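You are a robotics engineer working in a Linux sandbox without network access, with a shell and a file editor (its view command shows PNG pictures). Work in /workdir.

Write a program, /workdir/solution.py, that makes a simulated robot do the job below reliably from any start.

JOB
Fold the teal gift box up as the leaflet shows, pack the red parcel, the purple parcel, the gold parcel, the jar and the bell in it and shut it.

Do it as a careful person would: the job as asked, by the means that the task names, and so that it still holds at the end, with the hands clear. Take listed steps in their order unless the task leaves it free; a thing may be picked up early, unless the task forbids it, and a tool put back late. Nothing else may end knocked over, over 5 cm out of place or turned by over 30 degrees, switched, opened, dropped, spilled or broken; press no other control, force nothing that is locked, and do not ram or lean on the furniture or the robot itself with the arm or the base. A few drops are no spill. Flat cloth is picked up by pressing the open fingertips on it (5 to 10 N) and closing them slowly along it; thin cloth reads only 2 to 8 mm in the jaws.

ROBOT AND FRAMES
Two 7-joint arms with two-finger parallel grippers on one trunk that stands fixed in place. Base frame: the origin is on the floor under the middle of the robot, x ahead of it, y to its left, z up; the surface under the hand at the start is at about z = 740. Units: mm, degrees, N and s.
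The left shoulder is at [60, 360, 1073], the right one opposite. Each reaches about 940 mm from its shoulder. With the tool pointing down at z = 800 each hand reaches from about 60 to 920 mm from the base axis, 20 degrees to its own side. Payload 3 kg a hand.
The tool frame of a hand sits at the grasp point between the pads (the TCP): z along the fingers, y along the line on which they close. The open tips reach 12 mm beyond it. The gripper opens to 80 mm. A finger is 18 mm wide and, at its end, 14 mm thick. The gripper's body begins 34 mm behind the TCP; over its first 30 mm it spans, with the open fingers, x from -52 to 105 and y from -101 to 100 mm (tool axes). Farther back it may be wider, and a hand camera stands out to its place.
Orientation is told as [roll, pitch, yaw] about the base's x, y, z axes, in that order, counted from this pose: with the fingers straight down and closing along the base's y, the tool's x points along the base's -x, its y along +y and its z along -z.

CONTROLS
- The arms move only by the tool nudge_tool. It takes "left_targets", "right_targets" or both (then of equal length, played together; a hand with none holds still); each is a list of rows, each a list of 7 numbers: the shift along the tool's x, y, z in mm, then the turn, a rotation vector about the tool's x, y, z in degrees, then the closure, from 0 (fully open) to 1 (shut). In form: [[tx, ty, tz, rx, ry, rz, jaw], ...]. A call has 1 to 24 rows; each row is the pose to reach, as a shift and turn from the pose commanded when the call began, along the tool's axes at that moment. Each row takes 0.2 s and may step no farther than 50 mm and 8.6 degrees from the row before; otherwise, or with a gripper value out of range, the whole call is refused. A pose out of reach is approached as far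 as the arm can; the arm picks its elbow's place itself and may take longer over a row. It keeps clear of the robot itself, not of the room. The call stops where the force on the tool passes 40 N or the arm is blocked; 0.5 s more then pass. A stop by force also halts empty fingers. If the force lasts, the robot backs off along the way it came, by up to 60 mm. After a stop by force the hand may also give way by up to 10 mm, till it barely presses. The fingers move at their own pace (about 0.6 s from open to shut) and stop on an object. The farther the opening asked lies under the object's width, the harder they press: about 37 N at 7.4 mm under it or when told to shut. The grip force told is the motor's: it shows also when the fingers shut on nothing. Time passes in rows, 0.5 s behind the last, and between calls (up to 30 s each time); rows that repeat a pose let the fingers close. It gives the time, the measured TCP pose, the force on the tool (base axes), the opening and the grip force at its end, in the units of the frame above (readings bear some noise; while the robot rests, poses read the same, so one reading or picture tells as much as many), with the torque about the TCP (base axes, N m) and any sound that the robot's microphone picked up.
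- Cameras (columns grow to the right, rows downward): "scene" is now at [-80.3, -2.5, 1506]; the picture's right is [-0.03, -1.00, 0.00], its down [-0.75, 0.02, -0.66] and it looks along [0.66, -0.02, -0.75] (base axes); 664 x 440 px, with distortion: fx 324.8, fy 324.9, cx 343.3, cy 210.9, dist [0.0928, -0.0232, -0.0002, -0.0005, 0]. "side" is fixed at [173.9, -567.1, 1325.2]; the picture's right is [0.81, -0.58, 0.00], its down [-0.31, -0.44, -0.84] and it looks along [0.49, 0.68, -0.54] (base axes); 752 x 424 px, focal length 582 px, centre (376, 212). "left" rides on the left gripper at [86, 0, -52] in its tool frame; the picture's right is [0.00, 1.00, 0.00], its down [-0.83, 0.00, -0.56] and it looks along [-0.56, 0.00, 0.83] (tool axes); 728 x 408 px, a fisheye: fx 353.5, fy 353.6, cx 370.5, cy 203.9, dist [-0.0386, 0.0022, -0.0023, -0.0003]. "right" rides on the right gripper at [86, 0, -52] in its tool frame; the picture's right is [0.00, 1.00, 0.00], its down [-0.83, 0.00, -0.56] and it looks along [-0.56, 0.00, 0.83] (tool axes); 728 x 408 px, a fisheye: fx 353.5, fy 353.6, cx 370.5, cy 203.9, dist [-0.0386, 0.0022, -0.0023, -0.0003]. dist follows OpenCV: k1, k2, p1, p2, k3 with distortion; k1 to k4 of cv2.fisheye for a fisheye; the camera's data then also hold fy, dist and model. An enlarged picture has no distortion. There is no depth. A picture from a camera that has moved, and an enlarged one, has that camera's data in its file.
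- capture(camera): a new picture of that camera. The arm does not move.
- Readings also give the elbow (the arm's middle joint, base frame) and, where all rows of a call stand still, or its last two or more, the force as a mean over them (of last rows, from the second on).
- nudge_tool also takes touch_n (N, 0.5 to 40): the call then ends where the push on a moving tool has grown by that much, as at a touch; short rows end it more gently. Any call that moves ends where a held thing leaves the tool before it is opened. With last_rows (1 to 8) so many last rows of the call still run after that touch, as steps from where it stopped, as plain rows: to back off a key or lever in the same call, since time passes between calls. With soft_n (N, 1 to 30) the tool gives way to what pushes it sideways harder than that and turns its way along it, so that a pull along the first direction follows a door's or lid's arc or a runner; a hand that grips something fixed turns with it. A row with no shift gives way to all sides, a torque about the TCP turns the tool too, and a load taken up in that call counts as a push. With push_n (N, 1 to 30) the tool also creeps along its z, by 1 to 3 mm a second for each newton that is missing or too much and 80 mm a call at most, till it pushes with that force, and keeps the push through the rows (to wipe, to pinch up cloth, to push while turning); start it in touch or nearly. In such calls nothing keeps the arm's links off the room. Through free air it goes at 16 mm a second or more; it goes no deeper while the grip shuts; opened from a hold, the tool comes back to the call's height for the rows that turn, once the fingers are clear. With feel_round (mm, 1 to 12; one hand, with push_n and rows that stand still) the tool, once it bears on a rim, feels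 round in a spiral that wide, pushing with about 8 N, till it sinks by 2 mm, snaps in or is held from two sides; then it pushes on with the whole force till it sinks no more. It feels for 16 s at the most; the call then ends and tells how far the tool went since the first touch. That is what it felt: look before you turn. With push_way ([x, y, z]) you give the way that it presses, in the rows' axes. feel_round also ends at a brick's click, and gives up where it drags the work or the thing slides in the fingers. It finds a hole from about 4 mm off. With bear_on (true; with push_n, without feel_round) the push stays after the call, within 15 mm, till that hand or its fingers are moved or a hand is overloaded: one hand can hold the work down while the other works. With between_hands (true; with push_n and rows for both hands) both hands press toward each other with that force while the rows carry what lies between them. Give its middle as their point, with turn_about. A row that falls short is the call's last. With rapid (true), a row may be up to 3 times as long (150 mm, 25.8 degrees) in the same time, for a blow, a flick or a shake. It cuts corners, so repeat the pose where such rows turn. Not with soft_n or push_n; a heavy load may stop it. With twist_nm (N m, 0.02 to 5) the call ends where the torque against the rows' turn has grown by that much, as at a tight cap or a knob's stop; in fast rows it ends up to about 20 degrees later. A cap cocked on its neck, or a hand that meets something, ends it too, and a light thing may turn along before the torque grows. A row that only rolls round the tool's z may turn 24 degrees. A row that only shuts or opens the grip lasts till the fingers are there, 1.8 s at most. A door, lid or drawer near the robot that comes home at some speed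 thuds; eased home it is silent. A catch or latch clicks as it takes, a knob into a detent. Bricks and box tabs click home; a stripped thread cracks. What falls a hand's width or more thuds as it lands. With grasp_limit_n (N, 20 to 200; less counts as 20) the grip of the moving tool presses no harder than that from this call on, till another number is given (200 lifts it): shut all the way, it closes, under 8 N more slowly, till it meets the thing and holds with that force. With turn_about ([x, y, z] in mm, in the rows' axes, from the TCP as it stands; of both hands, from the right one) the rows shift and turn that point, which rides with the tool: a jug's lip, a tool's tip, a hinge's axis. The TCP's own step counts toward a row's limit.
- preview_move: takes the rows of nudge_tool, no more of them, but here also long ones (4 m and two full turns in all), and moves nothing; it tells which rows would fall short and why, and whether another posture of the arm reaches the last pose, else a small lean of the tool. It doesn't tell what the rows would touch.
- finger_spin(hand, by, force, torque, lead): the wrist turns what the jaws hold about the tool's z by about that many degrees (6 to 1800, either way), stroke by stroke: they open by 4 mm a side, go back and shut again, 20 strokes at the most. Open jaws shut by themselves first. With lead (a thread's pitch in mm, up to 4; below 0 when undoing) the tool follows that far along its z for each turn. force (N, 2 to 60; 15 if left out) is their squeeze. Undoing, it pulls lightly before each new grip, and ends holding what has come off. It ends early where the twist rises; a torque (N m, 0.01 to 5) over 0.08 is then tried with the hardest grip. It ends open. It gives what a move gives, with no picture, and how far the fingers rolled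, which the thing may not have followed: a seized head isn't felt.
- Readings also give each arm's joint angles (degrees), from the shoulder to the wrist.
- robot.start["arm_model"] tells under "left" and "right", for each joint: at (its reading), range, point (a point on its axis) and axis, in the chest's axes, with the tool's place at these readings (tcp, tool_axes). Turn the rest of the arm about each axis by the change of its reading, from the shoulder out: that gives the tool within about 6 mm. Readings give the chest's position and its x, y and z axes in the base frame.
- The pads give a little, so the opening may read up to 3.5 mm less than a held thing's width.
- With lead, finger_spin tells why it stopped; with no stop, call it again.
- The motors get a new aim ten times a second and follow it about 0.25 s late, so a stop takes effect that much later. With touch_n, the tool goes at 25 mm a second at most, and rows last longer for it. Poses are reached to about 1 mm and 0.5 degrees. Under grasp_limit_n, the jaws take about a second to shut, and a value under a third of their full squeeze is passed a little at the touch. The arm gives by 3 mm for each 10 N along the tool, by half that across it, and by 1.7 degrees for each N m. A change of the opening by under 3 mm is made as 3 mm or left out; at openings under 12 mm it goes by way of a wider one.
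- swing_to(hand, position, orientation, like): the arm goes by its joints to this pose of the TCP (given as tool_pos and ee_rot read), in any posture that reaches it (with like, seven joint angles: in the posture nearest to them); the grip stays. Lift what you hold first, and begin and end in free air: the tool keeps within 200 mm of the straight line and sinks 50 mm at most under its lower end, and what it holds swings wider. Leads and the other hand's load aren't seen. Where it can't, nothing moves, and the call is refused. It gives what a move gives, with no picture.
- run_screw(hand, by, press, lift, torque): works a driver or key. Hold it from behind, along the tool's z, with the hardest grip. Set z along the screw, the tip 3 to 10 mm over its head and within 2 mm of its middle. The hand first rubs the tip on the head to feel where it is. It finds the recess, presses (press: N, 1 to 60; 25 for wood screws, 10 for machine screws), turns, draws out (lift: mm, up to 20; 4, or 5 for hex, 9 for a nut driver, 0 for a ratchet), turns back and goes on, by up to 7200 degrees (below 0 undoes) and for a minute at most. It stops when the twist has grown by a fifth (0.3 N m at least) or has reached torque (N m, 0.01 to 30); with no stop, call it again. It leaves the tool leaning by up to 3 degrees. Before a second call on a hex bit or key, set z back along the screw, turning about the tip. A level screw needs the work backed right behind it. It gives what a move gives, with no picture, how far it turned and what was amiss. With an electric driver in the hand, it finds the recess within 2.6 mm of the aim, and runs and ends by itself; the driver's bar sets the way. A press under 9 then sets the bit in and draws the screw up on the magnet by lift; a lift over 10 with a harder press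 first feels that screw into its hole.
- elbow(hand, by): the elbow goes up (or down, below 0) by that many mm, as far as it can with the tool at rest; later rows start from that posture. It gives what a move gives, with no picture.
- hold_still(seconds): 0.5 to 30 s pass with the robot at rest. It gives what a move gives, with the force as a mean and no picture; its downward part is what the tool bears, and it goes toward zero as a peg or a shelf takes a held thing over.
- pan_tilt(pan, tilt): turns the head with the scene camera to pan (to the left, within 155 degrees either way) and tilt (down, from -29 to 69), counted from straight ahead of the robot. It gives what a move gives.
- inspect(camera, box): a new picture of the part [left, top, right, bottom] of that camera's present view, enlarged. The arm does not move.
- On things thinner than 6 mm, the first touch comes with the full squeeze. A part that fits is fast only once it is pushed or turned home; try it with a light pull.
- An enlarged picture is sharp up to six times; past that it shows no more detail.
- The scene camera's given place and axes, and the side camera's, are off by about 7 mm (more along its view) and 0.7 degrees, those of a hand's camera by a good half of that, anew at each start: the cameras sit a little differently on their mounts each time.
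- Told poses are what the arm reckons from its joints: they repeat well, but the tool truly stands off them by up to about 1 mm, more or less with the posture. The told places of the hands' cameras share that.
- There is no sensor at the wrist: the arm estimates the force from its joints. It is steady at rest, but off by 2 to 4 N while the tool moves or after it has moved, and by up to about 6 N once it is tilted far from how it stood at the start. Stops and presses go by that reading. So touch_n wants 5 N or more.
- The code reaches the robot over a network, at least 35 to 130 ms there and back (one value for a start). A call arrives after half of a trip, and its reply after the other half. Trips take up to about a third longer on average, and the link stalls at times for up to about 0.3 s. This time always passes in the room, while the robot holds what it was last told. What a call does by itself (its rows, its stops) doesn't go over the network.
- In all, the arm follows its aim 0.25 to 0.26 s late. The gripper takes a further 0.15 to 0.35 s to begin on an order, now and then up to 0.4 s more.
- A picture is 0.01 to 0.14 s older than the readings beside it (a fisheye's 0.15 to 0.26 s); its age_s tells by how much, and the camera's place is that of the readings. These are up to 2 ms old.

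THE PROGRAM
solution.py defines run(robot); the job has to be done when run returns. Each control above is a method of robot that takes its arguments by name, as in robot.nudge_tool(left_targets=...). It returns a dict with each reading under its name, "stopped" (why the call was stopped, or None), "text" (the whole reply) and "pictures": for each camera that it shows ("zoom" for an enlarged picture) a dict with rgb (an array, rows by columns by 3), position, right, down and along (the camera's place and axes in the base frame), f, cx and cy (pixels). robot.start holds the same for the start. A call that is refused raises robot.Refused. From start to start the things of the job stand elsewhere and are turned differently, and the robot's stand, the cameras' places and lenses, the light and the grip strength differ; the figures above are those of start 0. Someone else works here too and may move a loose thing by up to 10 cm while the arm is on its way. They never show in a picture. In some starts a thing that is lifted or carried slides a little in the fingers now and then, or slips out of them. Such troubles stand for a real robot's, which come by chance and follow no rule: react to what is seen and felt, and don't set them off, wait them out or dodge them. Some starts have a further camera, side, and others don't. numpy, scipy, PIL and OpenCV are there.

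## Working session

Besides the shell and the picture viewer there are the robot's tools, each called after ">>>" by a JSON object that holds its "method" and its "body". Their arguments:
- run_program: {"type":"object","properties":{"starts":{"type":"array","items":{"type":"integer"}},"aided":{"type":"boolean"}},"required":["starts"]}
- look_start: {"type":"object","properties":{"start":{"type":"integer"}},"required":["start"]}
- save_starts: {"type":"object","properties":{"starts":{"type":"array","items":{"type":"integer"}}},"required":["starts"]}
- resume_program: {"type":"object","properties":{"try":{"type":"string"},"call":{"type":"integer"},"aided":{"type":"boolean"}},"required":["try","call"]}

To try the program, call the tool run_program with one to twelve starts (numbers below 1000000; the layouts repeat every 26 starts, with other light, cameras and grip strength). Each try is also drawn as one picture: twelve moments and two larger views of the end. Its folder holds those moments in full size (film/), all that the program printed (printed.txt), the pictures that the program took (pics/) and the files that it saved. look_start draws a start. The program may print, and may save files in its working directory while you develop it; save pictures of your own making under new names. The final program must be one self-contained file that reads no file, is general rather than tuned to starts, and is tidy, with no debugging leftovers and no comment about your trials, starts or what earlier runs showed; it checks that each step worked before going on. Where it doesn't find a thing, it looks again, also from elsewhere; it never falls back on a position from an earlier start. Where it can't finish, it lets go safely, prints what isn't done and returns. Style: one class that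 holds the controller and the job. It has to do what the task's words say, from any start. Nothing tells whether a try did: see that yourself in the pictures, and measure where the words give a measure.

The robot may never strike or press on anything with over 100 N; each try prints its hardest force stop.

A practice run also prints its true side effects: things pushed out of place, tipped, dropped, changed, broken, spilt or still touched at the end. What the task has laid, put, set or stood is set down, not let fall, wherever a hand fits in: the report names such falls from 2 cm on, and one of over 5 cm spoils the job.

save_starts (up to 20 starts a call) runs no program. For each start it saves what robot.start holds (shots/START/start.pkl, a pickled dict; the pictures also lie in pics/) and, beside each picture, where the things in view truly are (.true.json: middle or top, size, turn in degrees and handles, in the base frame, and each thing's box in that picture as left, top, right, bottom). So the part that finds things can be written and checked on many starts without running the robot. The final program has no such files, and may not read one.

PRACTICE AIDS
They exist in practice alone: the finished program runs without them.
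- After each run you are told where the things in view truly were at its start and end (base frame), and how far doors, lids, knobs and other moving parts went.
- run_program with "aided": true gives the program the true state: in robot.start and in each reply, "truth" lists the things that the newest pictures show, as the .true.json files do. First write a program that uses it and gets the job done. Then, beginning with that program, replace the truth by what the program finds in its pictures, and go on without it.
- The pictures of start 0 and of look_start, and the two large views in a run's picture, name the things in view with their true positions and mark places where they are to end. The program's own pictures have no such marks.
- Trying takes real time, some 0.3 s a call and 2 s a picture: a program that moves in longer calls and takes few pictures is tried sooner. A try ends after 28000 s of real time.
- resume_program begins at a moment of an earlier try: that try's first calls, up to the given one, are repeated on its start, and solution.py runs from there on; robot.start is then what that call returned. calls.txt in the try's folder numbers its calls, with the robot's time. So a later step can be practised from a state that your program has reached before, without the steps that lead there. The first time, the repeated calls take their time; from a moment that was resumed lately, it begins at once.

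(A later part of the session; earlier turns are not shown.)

```bash
cd /workdir; ls; cat lib.py
```

```text
__pycache__
arm.py
can.py
fold.py
lib.py
m
p
pics
prim.py
runs
shots
solution.py
start0
tools
view
import numpy as np, cv2, json, pickle, time
from scipy.spatial.transform import Rotation as Rot
np.set_printoptions(precision=1,suppress=True,linewidth=200)
R0=np.diag([-1.,1,-1])
def rot(rpy): return Rot.from_euler('xyz',rpy,degrees=True).as_matrix()@R0
def rpy_of(R): return Rot.from_matrix(R@R0).as_euler('xyz',degrees=True)
def Rx(a): return Rot.from_euler('x',a,degrees=True).as_matrix()
def Ry(a): return Rot.from_euler('y',a,degrees=True).as_matrix()
def Rz(a): return Rot.from_euler('z',a,degrees=True).as_matrix()
def V(*a): return np.array(a,float)
def split(R,h):
    up=-R[:,2]; ax=np.cross([0,0,1.],up); n=np.linalg.norm(ax); tilt=ax/max(n,1e-9)*np.degrees(np.arctan2(n,up[2]))
    M=Rot.from_rotvec(-tilt,degrees=True).as_matrix()@R@R0; mid=-60 if h=='left' else 70
    return V(tilt[0],tilt[1],(np.degrees(np.arctan2(M[1,0],M[0,0]))-mid+180)%360-180+mid)
def join(a): return Rot.from_rotvec([a[0],a[1],0],degrees=True).as_matrix()@Rz(a[2])@R0
class Bot:
    def __init__(s,robot):
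        s.robot=robot; s.last=robot.start; s.cmd={}; s.jaw={}; s.truth={}; s.n=0
        s.note(robot.start)
        for h in ('left','right'):
            s.sync(h); s.jaw[h]=float(np.clip(1-s.last[h+'_gripper_width']/80,0,1))
    def note(s,r):
        if 'left_tool_pos' in r: s.last=r
        for t in r.get('truth') or []: s.truth[t['name'].replace('teal gift box ','')]=t
        return r
    def call(s,name,**k):
        s.n+=1
        r=s.note(getattr(s.robot,name)(**k))
        if __import__('os').environ.get('ROBOT_DEV_LOG'):
            with open('trace.pkl','ab') as f: pickle.dump((name,k,{a:b for a,b in r.items() if a not in('pictures','truth')}),f)
        return r
    def pos(s,h): return np.array(s.last[h+'_tool_pos'],float)
    def R(s,h): return rot(s.last[h+'_ee_rot'])
    def F(s,h): return np.array(s.last[h+'_wrist_force'],float)
    def sync(s,h): s.cmd[h]=(s.pos(h),s.R(h))
    def swing(s,h,p,R,**k):
        r=s.call('swing_to',hand=h,position=list(map(float,p)),orientation=list(map(float,rpy_of(R))),**k)
        s.cmd[h]=(np.array(p,float),R); return r
    def move(s,left=None,right=None,step=40,turn=8,**k):
        ways={h:w for h,w in (('left',left),('right',right)) if w is not None}
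        n=len(next(iter(ways.values())))
        cur={h:(*s.cmd[h],s.jaw[h]) for h in ways}; rows={h:[] for h in ways}
        for i in range(n):
            tgt={}; m=1; dec={}
            for h,w in ways.items():
                p,R,j=(list(w[i])+[None]*3)[:3]; c=cur[h]
                t=tgt[h]=(c[0] if p is None else np.array(p,float),c[1] if R is None else R,c[2] if j is None else j)
                dec[h]=a,b=split(c[1],h),split(t[1],h)
                m=max(m,int(np.ceil(np.linalg.norm(t[0]-c[0])/step-1e-6)),int(np.ceil(np.linalg.norm(a-b)/turn*1.02-1e-6)))
            for h,t in tgt.items():
                c=cur[h]; a,b=dec[h]
                for q in range(1,m+1):
                    f=q/m; rows[h].append((c[0]+f*(t[0]-c[0]),join(a+f*(b-a)),t[2]))
                cur[h]=t
        N=len(next(iter(rows.values())))
        i=0
        while i<N:
            e=min(N,i+24)
            for h in ways:
                while np.degrees(Rot.from_matrix(s.cmd[h][1].T@rows[h][e-1][1]).magnitude())>170: e-=1
            args={}
            for h in ways:
                p0,Rr=s.cmd[h]
                args[h+'_targets']=[[*map(float,Rr.T@(p-p0)),*map(float,Rot.from_matrix(Rr.T@R).as_rotvec(degrees=True)),float(j)] for p,R,j in rows[h][i:e]]
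            r=s.call('nudge_tool',**args,**k)
            for h in ways:
                s.cmd[h]=rows[h][e-1][:2]; s.jaw[h]=rows[h][e-1][2]
            if r['stopped']:
                print('  stopped:',r['stopped'].split(';')[0][:150])
                for h in ways: s.sync(h)
                return r
            i=e
        return r
    def go(s,h,*w,**k): return s.move(**{h:list(w)},**k)
    def setbox(s,x,y,yaw,z=740.):
        s.o=V(x,y,z); s.B=Rz(yaw); s.yaw=yaw
    def W(s,u,v,w): return s.o+s.B@V(u,v,w)
    def loc(s,p): return s.B.T@(np.array(p)-s.o)
    def O(s,yaw=0,ru=0,rv=0): return s.B@Ry(rv)@Rx(ru)@Rz(yaw)@R0
    def show(s,tag='',hands=('left','right')):
        t=' | '.join(f"{h[0]} {s.loc(s.pos(h))} F{s.B.T@s.F(h)} w{s.last[h+'_gripper_width']} j{[int(s.last[h+'_joint angles'][i]) for i in (2,4,5,6)]}" for h in hands)
        snd=[l for l in s.last['text'].split('\n') if 'sound' in l or 'heard' in l]
        print(f'#{s.n} {tag}: {t} || {s.angles()}',*snd)
    def angles(s,r=None):
        T=(r or s.last).get('truth') or []
        b=[t for t in T if t['name']=='teal gift box']
        ab=lambda n:''.join(w[0].upper() for w in n.replace('teal gift box ','').split())
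        old=s.__dict__.setdefault('shown',{}); ch=[t for t in T if 'now' in t and 'gift' in t['name'] and abs(t['now']-old.get(t['name'],0))>0.7]
        for t in ch: old[t['name']]=t['now']
        return ' '.join(f"{ab(t['name'])}={t['now']}" for t in ch)+' '+' '.join(f"box{t['centre']} y{t['yaw']} t{t['tilt']}" for t in b)
    def zoom(s,cam,p,size,pic=None):
        pic=pic or s.pics[cam]
        c=project(pic,np.array([p]))[0]; d=np.linalg.norm(np.array(p)-pic['position']); h=size/d*pic['f']/2
        H,W=pic['rgb'].shape[:2]
        box=[int(max(0,c[0]-h*W/H)),int(max(0,c[1]-h)),int(min(W,c[0]+h*W/H)),int(min(H,c[1]+h))]
        return s.call('inspect',camera=cam,box=box)
def project(pic,P):
    A=np.array([pic['right'],pic['down'],pic['along']]); c=(np.asarray(P,float)-pic['position'])@A.T
    x,y=c[...,0]/c[...,2],c[...,1]/c[...,2]; m=pic.get('model')
    if m=='fisheye':
        r=np.hypot(c[...,0],c[...,1])+1e-9; th=np.arctan2(r,c[...,2]); k=pic['dist']; t2=th*th
        d=th*(1+t2*(k[0]+t2*(k[1]+t2*(k[2]+t2*k[3])))); x,y=d*c[...,0]/r,d*c[...,1]/r
    elif m=='radial':
        k1,k2,p1,p2,k3=pic['dist']; r2=x*x+y*y; g=1+r2*(k1+r2*(k2+r2*k3))
        x,y=x*g+2*p1*x*y+p2*(r2+2*x*x),y*g+p1*(r2+2*y*y)+2*p2*x*y
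    return np.stack([pic['f']*x+pic['cx'],pic.get('fy',pic['f'])*y+pic['cy']],-1)
def loadpic(path):
    p=json.load(open(path.replace('.png','.json')))
    for k in ('position','right','down','along'): p[k]=np.array(p[k])
    p['rgb']=cv2.imread(path)[:,:,::-1].copy(); return p
def print(*a,**k):
    if not __import__("os").environ.get("ROBOT_DEV_LOG"): return __import__("builtins").print(*a,**k)
    import builtins
    with open('log.txt','a') as f: builtins.print(*a,file=f)
```

```bash
cd /workdir; cat prim.py fold.py can.py; cat solution.py; cat runs/033_start0/solution.py
```

```text
from lib import *
sin=lambda a:np.sin(np.radians(a)); cos=lambda a:np.cos(np.radians(a))
J=lambda w:float(np.clip(1-w/80,0,1))
UP=V(0,0,1)
def turn(ax,a): return Rot.from_rotvec(np.array(ax,float)*np.radians(a)).as_matrix()
class Job(Bot):
    def locate(s):
        t=s.truth['teal gift box']; s.setbox(*t['centre'][:2],t['yaw'])
    def ang(s,n): return s.truth[n]['now']
    def g(s,h): return s.last[h+'_grip_force']
    def T(s,psi,lean=0,roll=0): return Rz(psi)@Ry(lean)@Rx(roll)@R0
    def at(s,p,R,w=None,off=(0,0,0)):
        return (s.W(*(V(*p)-R@V(*off))),s.B@R,None if w is None else J(w))
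    def tip(s,h,off): return s.loc(s.pos(h)+s.R(h)@V(*off))
    def rock(s,h,H,e,psi,L,a0,phi1,D=9,P=25):
        H=V(*H); e=V(*e); ax=np.cross(UP,e); R1=s.T(psi); sy=np.sign(R1[:,1]@e)
        def inner(D,z,w,phi,wc): return s.at(H-e*D+UP*z,turn(ax,-phi)@R1,wc,(0,-sy*(w/2+9),12))
        wd=lambda:s.last[h+'_gripper_width']
        def show(t): print('  ',t,s.tip(h,(0,sy*wd()/2,12)),s.tip(h,(0,-sy*(wd()/2+9),12)),f"{np.degrees(np.arcsin(sy*s.R(h)[2,1])):.1f} F{s.B.T@s.F(h)} w{wd()} g{s.g(h)}",s.angles())
        r0=L*cos(a0)+1.5*sin(a0); w=r0+3+D-9; t0=-2 if a0<4 else 0
        s.go(h,inner(D,60,w,t0,w)); s.go(h,inner(D,14,w,t0,w),step=20); s.go(h,inner(D,-2,w,t0,w),step=3); show('touch')
        zt=s.tip(h,(0,-sy*(w/2+9),12))[2]; k=np.clip(s.F(h)[2]/(zt+2),1.5,3); zi=zt-P/k
        s.go(h,inner(D,zi,w,t0,w),step=3); show(f'press k{k:.1f}')
        wc=w; phi=t0; ww=w
        while True:
            for i in range(3):
                if s.g(h)>(9 if phi==t0 else 7.5): break
                wc-=3.2; s.go(h,(None,None,J(wc))); show('sq')
                if phi>t0 and s.g(h)<4: phi1=0; break
            if phi>=phi1: break
            phi=min(phi1,phi+6); s.go(h,inner(D,zi,wd()+2,phi,wc),turn=2); show(f'ph{phi}')
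        s.go(h,(None,None,J(wd()+4))); show('open')
        w=wd(); s.go(h,inner(D,8,w,phi,w),inner(D+5,10,w,phi,w+14),inner(D+5,60,w,0,w+14),step=6); show('rel')
from prim import *
L=44.5
class Job2(Job):
    def wd(s,h): return s.last[h+'_gripper_width']
    def move(s,**k):
        r=super().move(**k)
        if 'short' in r['text']:
            print('  SHORT',[l for l in r['text'].split('\n') if 'short' in l][0][:200])
            for h in ('left','right'):
                if k.get(h) and np.linalg.norm(s.pos(h)-s.cmd[h][0])>12: s.sync(h)
        return r
    def look(s,p=(0,0,20),size=260,cam='side'):
        if not hasattr(s,'pics'): s.pics=pickle.load(open('/workdir/shots/0/start.pkl','rb'))['pictures']
        s.zoom(cam,s.W(*p),size)
    def rock(s,h,sg,D=9,P=24):
        H=V(sg*121.5,0,0); e=V(sg,0,0); ax=np.cross(UP,e); R1=s.T(-90); sy=np.sign(R1[:,1]@e)
        def inner(z,w,phi,wc): return s.at(H-e*D+UP*z,turn(ax,-phi)@R1,wc,(0,-sy*(w/2+9),12))
        def show(t): print('  ',t,s.tip(h,(0,sy*s.wd(h)/2,12)),s.tip(h,(0,-sy*(s.wd(h)/2+9),12)),f"{np.degrees(np.arcsin(sy*s.R(h)[2,1])):.1f} F{s.B.T@s.F(h)} w{s.wd(h)} g{s.g(h)}",s.angles())
        w=L+3+D-9
        s.go(h,*[inner(z,w,-2,w) for z in (70,30,12,7,5,3.5,2,0,-2)]); show('touch')
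        zt=s.tip(h,(0,-sy*(w/2+9),12))[2]; k=np.clip(s.F(h)[2]/(zt+2),1.8,3); zi=zt-P/k
        wc=w-3.2
        s.go(h,inner(zi,w,-2,w),inner(zi,w,-2,wc),step=3); show(f'press k{k:.1f}')
        for i in range(4):
            if s.g(h)>11: break
            wc-=3.2; s.go(h,(None,None,J(wc))); show('sq')
        w=s.wd(h)+2
        s.go(h,*[inner(zi,w,phi,wc) for phi in (2,6,10,14,18,22,22,22,22,22)]); show('rocked'); ok=s.g(h)>3
        s.go(h,inner(zi,w,14,wc),inner(zi,w,7,wc),inner(3,w,6,w+6),inner(6,w,6,w+6),inner(12,w,6,w+6),inner(70,w,0,w+6)); show('rel')
        return ok
    def sides(s,a0=12,top=142,w=50):
        def push(sg,a,out=0):
            c=min(5,1.75/sin(min(a,90)))-out
            if a<90: r,z=L*cos(a)+1.5*sin(a),max(3,1.5+L*sin(a)-1.5*cos(a)-7-a/45)
            else: r,z=(L-9)*cos(a)+1.5*sin(a),1.5+(L-9)*sin(a)-1.5*cos(a)
            if a>90: z-=c*sin(a-90); c*=cos(a-90)
            R=turn((0,sg,0),2)@s.T(-90*sg,-10*min(1,max(0,a-a0)/50))
            return s.at((sg*(121.5+r-c),sg*50,z),R,w,(0,w/2*np.sign(R[0,1]*sg),12))
        up=lambda p,dz:(p[0]+UP*dz,*p[1:])
        both=lambda f:s.move(left=f(1),right=f(-1))
        both(lambda sg:[up(push(sg,a0,11),dz) for dz in (90,25,8,2,0)]); s.show('down')
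        both(lambda sg:[push(sg,a0,5),push(sg,a0,2),*[push(sg,a) for a in (a0,a0+3,a0+7,a0+12,30,38,46)]]); s.show('45')
        both(lambda sg:[push(sg,a) for a in np.linspace(55,top,10)]); s.show('top')
        s.call('hold_still',seconds=5); s.show('held')
        both(lambda sg:[push(sg,120),push(sg,100),push(sg,80,3),push(sg,70,6),up(push(sg,70,6),70)]); s.show('rel')
    def pinch(s,h,sg,v,lean,psi):
        R=s.T(psi,lean); P=lambda u,z,w:s.at((sg*u,v,z),R,w,(0,0,12))
        s.go(h,P(126,100,36),P(126,28,36),P(122,28,36),P(122,28,0)); s.show('pinch',[h])
    def unpinch(s,h):
        p,R=s.cmd[h]; s.go(h,(p,R,J(36)),(p+UP*75,))
    def ear(s,h,su,sv,psi0,top=150,r=38,out=6,dwell=4):
        way=su*sv
        def P(a,back=0,z=27):
            d=V(-su*sin(a),sv*cos(a),0); m=V(su*cos(a),sv*sin(a),0)
            R=s.T(psi0+way*(a*.5-7.5)); mm=Rz(way*(a*.5-7.5+45))@V(su,0,0)
            off=V(-8.5*np.sign(R[:,0]@mm),-12*np.sign(R[:,1]@mm),12)
            return s.at(V(su*(121.5+out),sv*71,z)+d*r+m*(1.5+back),R,0,off)
        s.go(h,P(0,8,100),P(0,8),*[P(a) for a in np.linspace(5,top,11)]); s.show('ear',[h])
        s.call('hold_still',seconds=dwell)
        s.go(h,P(top-17),P(top-34),P(top-51),P(top-68,3),P(top-68,3,100)); s.show('rel',[h])
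    def hold(s,h,u,v,psi,lean,w=60,depth=8):
        R=s.T(psi,lean); off=(8*np.sign(-lean),0,12)
        pose=lambda z:s.at((u,v,z),R,w,off)
        s.go(h,pose(100),pose(25),pose(9),pose(5),pose(3),pose(3-depth/2),pose(3-depth)); s.show('hold',[h])
    def rise(s,h,dz=110):
        p,R=s.cmd[h]; s.go(h,(p+V(0,0,12),),(p+V(0,0,dz),))
    def side(s,h,sg,a0=9,top=143,w=50,v=50):
        def push(a,out=0):
            c=min(7,2.6/sin(min(a,90)))-out
            if a<90: r,z=L*cos(a)+1.5*sin(a),max(3,1.5+L*sin(a)-1.5*cos(a)-5-a/22)
            else: r,z=(L-9)*cos(a)+1.5*sin(a),1.5+(L-9)*sin(a)-1.5*cos(a)
            if a>90: z-=c*sin(a-90)/2; c*=cos(a-90)
            R=turn((0,sg,0),2)@s.T(-90,-10*min(1,max(0,a-a0)/50))
            return s.at((sg*(121.5+r-c),v,z),R,w,(0,w/2*np.sign(R[0,1]*sg),12))
        up=lambda p,dz:(p[0]+UP*dz,*p[1:])
        s.go(h,*[up(push(a0,13),dz) for dz in (90,25,8,2,0)],push(a0,7),push(a0,3),*[push(a) for a in (a0,a0+4,a0+9,a0+15,31,38,46)]); s.show('45',[h])
        s.go(h,*[push(a) for a in np.linspace(55,top,10)]); s.show('top',[h])
        s.call('hold_still',seconds=4)
        s.go(h,push(120),push(100),push(80,3),push(70,6),up(push(70,6),70)); s.show('rel',[h])
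    def ear(s,h,su,sv,psi0,top=147,r=36,z=26,a0=45,dwell=4,down=4):
        way=su*sv
        def P(a,z,w): return s.at(V(su*121.5,sv*71,z)+V(-su*sin(a),sv*cos(a),0)*r,s.T(psi0+way*a),w,(0,0,12))
        def Q(z,w): return s.at(V(su*124,sv*(71+r),z),s.T(psi0+way*a0),w,(0,0,12))
        s.go(h,Q(90,40),Q(z,40),P(a0/2,z,40)[:1],P(a0,z,40),P(a0,z,0)); s.show('grip',[h])
        s.go(h,P(a0,z-down,0),*[P(a,z-down,0) for a in np.linspace(a0,top,13)[1:]]); s.show('top',[h])
        s.call('hold_still',seconds=dwell)
        s.go(h,*[P(a,z-down,0) for a in np.linspace(top,90,8)[1:]],P(90,z,0),P(90,z,24),P(90,90,24)); s.show('rel',[h])
    def front(s,u=-38):
        s.pinch('left',1,20,-15,-90); s.locate()
        p0,R=s.cmd['left']; E=V(0,-1,0); ax=np.cross(UP,E)
        def B(a,c,tilt,zmin=4,w=80):
            z=1.5+95*sin(a)-1.5*cos(a)-5-a/20; Rr=turn(ax,-tilt)@s.T(0)
            return s.at((u,-74-95*cos(a)-1.5*sin(a)+c,max(z,zmin)),Rr,w,(0,w/2*np.sign(Rr[:,1]@E),12))
        up=lambda p,dz:(p[0]+UP*dz,*p[1:])
        s.move(left=[(p0+UP*30,)]*5,right=[up(B(5,-8,-7),dz) for dz in (90,25,8,2,0)]); s.show('down')
        s.go('right',B(5,-3,-7),B(5,2,-7),B(5,6,-7),B(9,6,-5),B(13,6,-3)); s.show('edge')
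        s.move(left=[(p0+UP*20,),(p0+UP*10,),(p0-UP*1,)],right=[B(17,6,0),B(21,6,0),B(26,5,0)]); s.show('26')
        s.go('right',*[B(a,4,0) for a in np.linspace(33,95,10)]); s.show('95'); s.look()
        s.call('hold_still',seconds=2)
        s.go('right',B(80,0,0),B(65,0,0),B(50,-4,0),up(B(50,-4,0),45)); s.show('rel')
    def roll(s,u=-38,w=44):
        Rr=s.T(0); sy=np.sign(Rr[1,1])
        def A(v,z,wc=w,back=0): return s.at((u,v,z),Rr,wc,(0,sy*(w/2+back),12))
        def up(a,c=0): return A(-74-87*cos(a)-1.5*sin(a)+c,1.5+87*sin(a)-1.5*cos(a),back=10)
        s.go('right',A(-160,130,back=10),A(-160,62,back=10),*[up(a) for a in (50,60,70,80,90)]); s.show('up')
        def over(t):   # t: angle of the inner wall past upright
            top=min(t,90)*0.8 if t<110 else 72+min(18,(t-110)*.6)
            hv,hz=-74+7*sin(top),46.5+7*cos(top)
            if t<90: return A(hv+37*sin(t)-1.5*cos(t),hz+37*cos(t)+1.5*sin(t),back=10)
            return A(hv+27*sin(t)-1.5*cos(t),hz+27*cos(t)+1.5*sin(t))
        for ts in ((10,20,30,40,50),(60,70,80,89),(98,106,114),(122,130,136)):
            s.go('right',*[over(t) for t in ts]); s.show(f'over {ts[-1]}')
        s.look()
        for wc,z in ((32,22),(20,19),(0,18)):
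            s.go('right',s.at((u,-70.5,z),Rr,wc,(0,0,12))); s.show(f'w{wc} g{s.g("right")}')
        s.look()
from fold import *
SH={'left':V(60,360,0),'right':V(60,-360,0)}
HAND={1:'right',-1:'left'}
up=lambda p,dz:(p[0]+UP*dz,*p[1:])
class Abort(Exception): pass
class Can(Job2):
    def park(s,h,z=200):
        sg=1 if h=='right' else -1
        return s.at((sg*300,20,z),s.T(90+sg*90),60)
    def move(s,soft=False,**k):
        r=super().move(**k)
        if not soft and (r['stopped'] or 'short by' in r['text']): s.show('ABORT'); raise Abort()
        return r
    def M(s,h): return s.B.T@np.array(s.last[h+'_moment'])*1000
    def carry(s,path,A=79):
        h='left'; R=s.T(-90)
        pose=lambda z,w:s.at((-122.5-4*(w>31),45,z),R,w,(0,0,12))
        s.go(h,pose(100,36),pose(24,36),pose(24,30),pose(24,0)); s.show('pinch',[h])
        cur=V(*s.o[:2],s.yaw); way=[up(pose(24,0),3)]
        for q in path:
            n=int(max(abs(q[2]-cur[2])/6,np.hypot(*(q-cur)[:2])/20))+1
            for x in np.linspace(cur,q,n+1)[1:]: s.setbox(*x); way.append(up(pose(24,0),3))
            cur=q
        s.go(h,*way,pose(24,0),pose(24,0)); s.show('carried',[h])
        s.go(h,pose(24,30)); s.go(h,pose(90,30)); s.show('up',[h])
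    def side(s,h,sg,a0,v,top=142,lean=-12):
        def push(a,out=0):
            a=max(a,a0); c=min(6,2.2/sin(min(a,90)))-out; w=50 if a<60 else 30 if a<85 else 20
            if a<90: r,z=L*cos(a)+1.5*sin(a),max(3.5,1.5+L*sin(a)-1.5*cos(a)-6-a/25)
            else: r,z=(L-9)*cos(a)+1.5*sin(a),1.5+(L-9)*sin(a)-1.5*cos(a)
            if a>90: z-=c*sin(a-90)/2; c*=cos(a-90)
            R=turn((0,sg,0),2)@s.T(-90*np.sign(v),lean*min(1,max(0,a-a0)/50))
            return s.at((sg*(121.5+r-c),v,z),R,w,(0,w/2*np.sign(R[0,1]*sg),12))
        s.go(h,*[up(push(0,13),dz) for dz in (90,25,8,2,0)],push(0,7),push(0,3),*[push(a) for a in (a0,a0+4,a0+9,a0+15,38,46)]); s.show('45',[h])
        s.go(h,*[push(a) for a in np.linspace(55,top,10)]); s.show('top',[h])
        s.call('hold_still',seconds=4)
        s.go(h,push(120),push(100),push(86,3),push(86,14),up(push(86,14),70)); s.show('rel',[h])
    def press(s,h,u,v,psi,lean=-10,w=50,depth=7,roll=0):
        pose=lambda z:s.at((u,v,z),turn((0,1,0),roll)@s.T(psi,lean),w,(8,0,12))
        s.go(h,pose(100),pose(25),pose(9),pose(5),pose(3),pose(3-depth/2),pose(3-depth)); s.show('hold',[h])
    def rock(s,h,sg,psi,D=9,P=24,top=28):
        H=V(sg*121.5,0,0); e=V(sg,0,0); ax=np.cross(UP,e); R1=s.T(psi); sy=np.sign(R1[:,1]@e)
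        def inner(z,w,phi,wc): return s.at(H-e*D+UP*z,turn(ax,-phi)@R1,wc,(0,-sy*(w/2+9),12))
        def show(t): print('  ',t,s.tip(h,(0,sy*s.wd(h)/2,12)),s.tip(h,(0,-sy*(s.wd(h)/2+9),12)),f"{np.degrees(np.arcsin(sy*s.R(h)[2,1])):.1f} F{s.B.T@s.F(h)} w{s.wd(h)} g{s.g(h)}",s.angles())
        w=L+3+D-9
        s.go(h,*[inner(z,w,-2,w) for z in (70,30,12,7,5,3.5,2,0,-2)]); show('touch')
        zt=s.tip(h,(0,-sy*(w/2+9),12))[2]; k=np.clip(s.F(h)[2]/(zt+2),1.8,3); zi=zt-P/k
        wc=w-3.2
        s.go(h,inner(zi,w,-2,w),inner(zi,w,-2,wc),step=3); show(f'press k{k:.1f}')
        for i in range(4):
            if s.g(h)>11: break
            wc-=3.2; s.go(h,(None,None,J(wc))); show('sq')
        w=s.wd(h)+2
        s.go(h,*[inner(zi,w,phi,wc) for phi in (2,6,10,14,18)]); show('18')
        if s.g(h)<9: wc-=3.2; w-=1.5
        s.go(h,*[inner(zi,w,phi,wc) for phi in (18,20,23,26,top,top,top,top,top)]); show('rocked'); ok=s.g(h)>3
        s.go(h,inner(zi,w,20,wc),inner(zi,w,13,wc),inner(3,w,11,w+6),inner(6,w,11,w+6),inner(12,w,11,w+6),inner(70,w,3,w+6)); show('rel')
        return ok
    def sides(s,a0,top=141,w=60,lean=-4):
        def push(sg,a,out=0):
            a=max(a,a0[sg]); c=min(6,1.9/sin(min(a,90)))-out
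            if a<90: r,z=L*cos(a)+1.5*sin(a),max(3.5,1.5+L*sin(a)-1.5*cos(a)-7-a/45)
            else: r,z=(L-9)*cos(a)+1.5*sin(a),1.5+(L-9)*sin(a)-1.5*cos(a)
            if a>90: z-=c*sin(a-90)/2; c*=cos(a-90)
            return s.at((sg*(121.5+r-c),0,z),s.T(90+90*sg,lean),w,(-8.5,0,12))
        both=lambda f:s.move(left=f(-1),right=f(1)); m=min(a0.values())
        both(lambda sg:[up(push(sg,0,13),dz) for dz in (110,25,8,2,0)]); s.show('down')
        both(lambda sg:[push(sg,0,7),push(sg,0,3),*[push(sg,a) for a in (m,m+4,m+9,m+15,38,46)]]); s.show('45')
        both(lambda sg:[push(sg,a) for a in np.linspace(55,top,10)]); s.show('top')
        s.call('hold_still',seconds=4); s.show('held')
        both(lambda sg:[push(sg,120),push(sg,100),push(sg,80,3),push(sg,70,8),up(push(sg,70,8),70)]); s.show('rel')
    def hold(s,sg,u=55,v=0,lean=-10,w=50,depth=7):
        h=HAND[sg]; pose=lambda z:s.at((sg*u,v,z),s.T(90+90*sg,lean),w,(8,0,12))
        s.go(h,pose(100),pose(25),pose(9),pose(5),pose(3),pose(3-depth/2),pose(3-depth)); s.show('hold',[h])
    def ear(s,sg,sv,A=79,top=160,z=24,dwell=1.5):
        h=HAND[sg]; R=s.T(90); sy=np.sign(R[0,1]*sg)
        def P(a,w,out=0,A=A):
            n=V(sg*sin(A),0,-cos(A)); e=V(0,sv,0)*cos(a)-n*sin(a); m=n*cos(a)+V(0,sv,0)*sin(a)
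            c=V(sg*(121.5+(z+8)*cos(A)),sv*71,0)+e*(43 if a<90 else 34 if a<120 else 34+(a-120)/8)+m*(1.5+out)
            c+=V(sg*10*(a<90),sv*9,0); c[2]=z
            return s.at(c,R,w,(0,-sy*w/2,12))
        g=38*np.tan(np.radians(180-top))+3.2
        s.go(h,up(P(0,30,9),70),P(0,30,9),P(0,30),*[P(a,56) for a in (12,25,40,55,70,85,100,115)]); s.show('115',[h])
        s.go(h,P(125,42,A=83),P(135,42,A=85),P(145,28,A=87),P(top-5,28,A=90),P(top,g,A=90)); s.show(f'top g{s.g(h)}',[h])
        s.call('hold_still',seconds=dwell)
        s.go(h,P(145,40,A=86),P(130,56,A=82),P(115,56),P(100,56,2),P(91,56,8),up(P(91,56,8),60)); s.show('rel',[h])
    def lift(s,h,sv,u,v0,Ls,a,c,tilt,out=0,w=80,dz=8):
        R=turn((-sv,0,0),tilt)@s.T(180 if h=='right' else 0)
        return s.at((u,v0+sv*(Ls*cos(a)+1.5*sin(a)-c+out),1.5+Ls*sin(a)-1.5*cos(a)-dz),R,w,(0,w/2*np.sign(R[1,1]*sv),12))
    def front(s,u=35):
        h='right'; B=lambda a,c,t,**k:s.lift(h,-1,u,-74,95,a,c,t,**k)
        s.go(h,*[up(B(0,-7,10),dz) for dz in (110,30,8,0)],B(0,-2,10),B(0,2,10),B(0,4,10),B(3,4,10),B(7,4.5,10),B(12,5,9),B(18,5,8),B(25,5,6)); s.show('25',[h])
        s.go(h,*[B(a,4,5,w=60) for a in np.linspace(33,92,9)],B(92,4,5,w=60),B(92,4,5,w=60)); s.show('92',[h])
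        s.go(h,B(78,0,5,w=60),B(64,0,5,w=60),B(50,-2,5,w=60),B(45,-8,3,w=44),up(B(45,-8,0,w=44),38)); s.show('rel',[h])
    def roll(s,u=45,w=44):
        h='right'; Rr=s.T(180); sy=np.sign(Rr[1,1])
        def A(v,z,wc=w,back=0): return s.at((u,v,z),Rr,wc,(0,sy*(w/2+back),12))
        def rise(a): return A(-74-85*cos(a)-1.5*sin(a),1.5+85*sin(a)-1.5*cos(a),back=10)
        s.go(h,A(-165,102,back=10),A(-165,58,back=10),*[rise(a) for a in (45,55,65,75,83,90)]); s.show('up',[h])
        def over(t):   # t: angle of the inner wall past upright
            top=min(90,t*.7); hv,hz=-74+7*sin(top),46.5+7*cos(top)
            if t<90: return A(hv+35*sin(t)-1.5*cos(t),hz+35*cos(t)+1.5*sin(t),back=10)
            return A(hv+27*sin(t)-1.5*cos(t),hz+27*cos(t)+1.5*sin(t))
        for ts in ((10,20,30,40,50),(60,70,80,89),(98,106,114),(122,130,136)):
            s.go(h,*[over(t) for t in ts]); s.show(f'over {ts[-1]}',[h])
        s.call('capture',camera='left')
        for wc,z in ((32,23),(20,20),(0,19)):
            s.go(h,s.at((u,-70.5,z),Rr,wc,(0,0,12))); s.show(f'w{wc} g{s.g(h)}',[h])
        s.call('capture',camera='left')
import sys,os; sys.path.insert(0,'/workdir'); os.environ['ROBOT_DEV_LOG']='1'
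from can import *
def run(robot):
    try: main(Can(robot))
    except Abort: pass
def main(s):
    s.setbox(483,202,-91)
    s.rise('right',100); s.sync('right')
    s.move(right=[s.at((120,-150,130),s.T(180),80)],left=[s.at((-80,30,120),s.T(-60),40)]); s.locate()
    s.press('left',-55,40,-60,lean=0,w=40); s.locate()
    s.front(); s.locate(); s.roll(); s.look()
import sys,os; sys.path.insert(0,'/workdir'); os.environ['ROBOT_DEV_LOG']='1'
from can import *
def run(robot):
    try: main(Can(robot))
    except Abort: pass
def main(s):
    s.locate()
    s.rock('left',-1,-90); s.locate()
    s.go('left',s.at((-150,70,110),s.T(-90,-10),50))
    s.press('right',-25,-58,90,-10,w=0,roll=4,depth=8); s.locate()
    s.side('left',-1,s.ang('left side'),52)
    s.rise('right',110); s.go('right',s.at((-60,-300,200),s.T(90),60)); s.locate()
    s.carry([V(510,180,0),V(490,195,-30),V(475,205,-60),V(480,190,-90)]); s.locate()
    s.move(right=[s.park('right')])
    s.rock('left',1,90); s.locate()
    s.press('left',-55,15,0); s.locate()
    s.side('right',1,s.ang('right side'),-35); s.locate()
    s.ear(1,-1); s.locate(); s.ear(1,1); s.locate(); s.look()
    s.rise('left',70); s.go('left',s.at((-140,0,110),s.T(45),50))
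    s.press('right',55,0,180); s.locate()
    s.ear(-1,1); s.locate(); s.ear(-1,-1); s.locate(); s.look()
```

```bash
cd /workdir; ./p; ls runs/034*/ runs/034*/film; cat p m
```

```text
16:02:53
/workdir/runs/034_start0/
#3 hold: l [-51.2  34.2  15.4] F[-4.4 -5.9 23.9] w40.3 j[39, -59, 26, -95] || LBE=88.3 LS=75.9 LFE=88.7 RFE=88.8 RBE=89.2 box[483.0, 202.0, 741.0] y-91.0 t0
#4 25: r [  35.1 -119.1   47.7] F[ 0.5 -6.8 -3.3] w80.1 j[21, -35, 32, -3] || IW=8.5 WT=9.8 FW=15.7 RS=77.6 box[484.0, 201.0, 741.0] y-90.0 t0
#5 92: r [ 34.5 -43.  103.9] F[  4.3 -10.4   1.8] w59.9 j[24, -30, 40, -13] || FW=0.1 WT=-0.4 IW=-0.0 box[485.0, 201.0, 741.0] y-90.0 t0
#6 rel: r [  35.1 -129.1  109.6] F[ 0.4  0.3 -1.9] w44.0 j[31, -25, 40, -11] ||  box[485.0, 201.0, 741.0] y-90.0 t0
#7 up: r [  44.4 -107.7   98.8] F[-2.  -1.  -2.1] w44.0 j[30, -26, 39, -14] ||  box[485.0, 201.0, 741.0] y-90.0 t0
#8 over 50: r [ 44.3 -76.7  88.2] F[ 0.4 -0.4 -1.2] w44.0 j[28, -26, 39, -16] ||  box[485.0, 201.0, 741.0] y-90.0 t0
#9 over 89: r [ 45.1 -64.7  64.5] F[ 0.8 -0.2 -1.7] w44.0 j[26, -28, 38, -16] ||  box[485.0, 201.0, 741.0] y-90.0 t0
#10 over 114: r [ 44.5 -63.6  50.8] F[-1.1 -0.4 -0.6] w44.0 j[26, -29, 37, -16] ||  box[485.0, 201.0, 741.0] y-90.0 t0
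#11 over 136: r [ 44.5 -69.8  40.7] F[ 0.   0.  -2.1] w44.0 j[25, -29, 36, -15] ||  box[485.0, 201.0, 741.0] y-90.0 t0
#13 w32 g0.0: r [ 44.8 -70.6  35.9] F[ 1.2 -0.2 -1.1] w31.9 j[25, -30, 35, -15] ||  box[485.0, 201.0, 741.0] y-90.0 t0
#14 w20 g0.0: r [ 45.  -70.9  33.1] F[-0.7  0.1  0. ] w19.9 j[24, -30, 35, -15] ||  box[485.0, 201.0, 741.0] y-90.0 t0
#15 w0 g28.9: r [ 45.  -70.3  32. ] F[-0.2  0.2 -0.7] w0.0 j[24, -30, 35, -15] ||  box[485.0, 201.0, 741.0] y-90.0 t0
runs/034_start0/:
calls.txt
film
film.png
log.txt
pics
printed.txt
solution.py
trace.pkl

runs/034_start0/film:
00_0s.png
01_11s.png
02_26s.png
03_39s.png
04_54s.png
05_67s.png
06_87s.png
07_99s.png
08_111s.png
09_130s.png
10_148s.png
11_165s.png
#!/bin/bash
d=$(ls -d /workdir/runs/*/ | tail -1); date +%T; echo $d; cat $d/log.txt 2>/dev/null | cut -c1-${1:-260}; tail -5 $d/printed.txt | cut -c1-200
#!/usr/bin/env python3
# montage of last run's pictures: ./m [run-offset|dir] pattern cols width [indices]
import sys,glob,cv2,numpy as np,os
a=sys.argv[1:]
d=sorted(glob.glob('/workdir/runs/*'))[-int(a[0])] if a[0].isdigit() else a[0]
fs=sorted(glob.glob(d+'/pics/'+a[1]+'.png'))+sorted(glob.glob(d+'/'+a[1]+'.png'))
cols=int(a[2]); w=int(a[3])
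if len(a)>4: fs=eval('np.array(fs)['+a[4]+']').tolist()
ims=[]
for f in fs:
    i=cv2.imread(f); h=int(w*0.58); s=min(w/i.shape[1],h/i.shape[0]); i=cv2.resize(i,None,fx=s,fy=s,interpolation=cv2.INTER_AREA)
    c=np.zeros((h,w,3),np.uint8); c[:i.shape[0],:i.shape[1]]=i[:h,:w]; cv2.putText(c,os.path.basename(f)[:-4],(4,14),0,.5,(0,255,255),1); ims.append(c)
while len(ims)%cols: ims.append(ims[0]*0)
cv2.imwrite('/workdir/view/m.png',np.vstack([np.hstack(ims[i:i+cols]) for i in range(0,len(ims),cols)])); print(d,len(fs))
```

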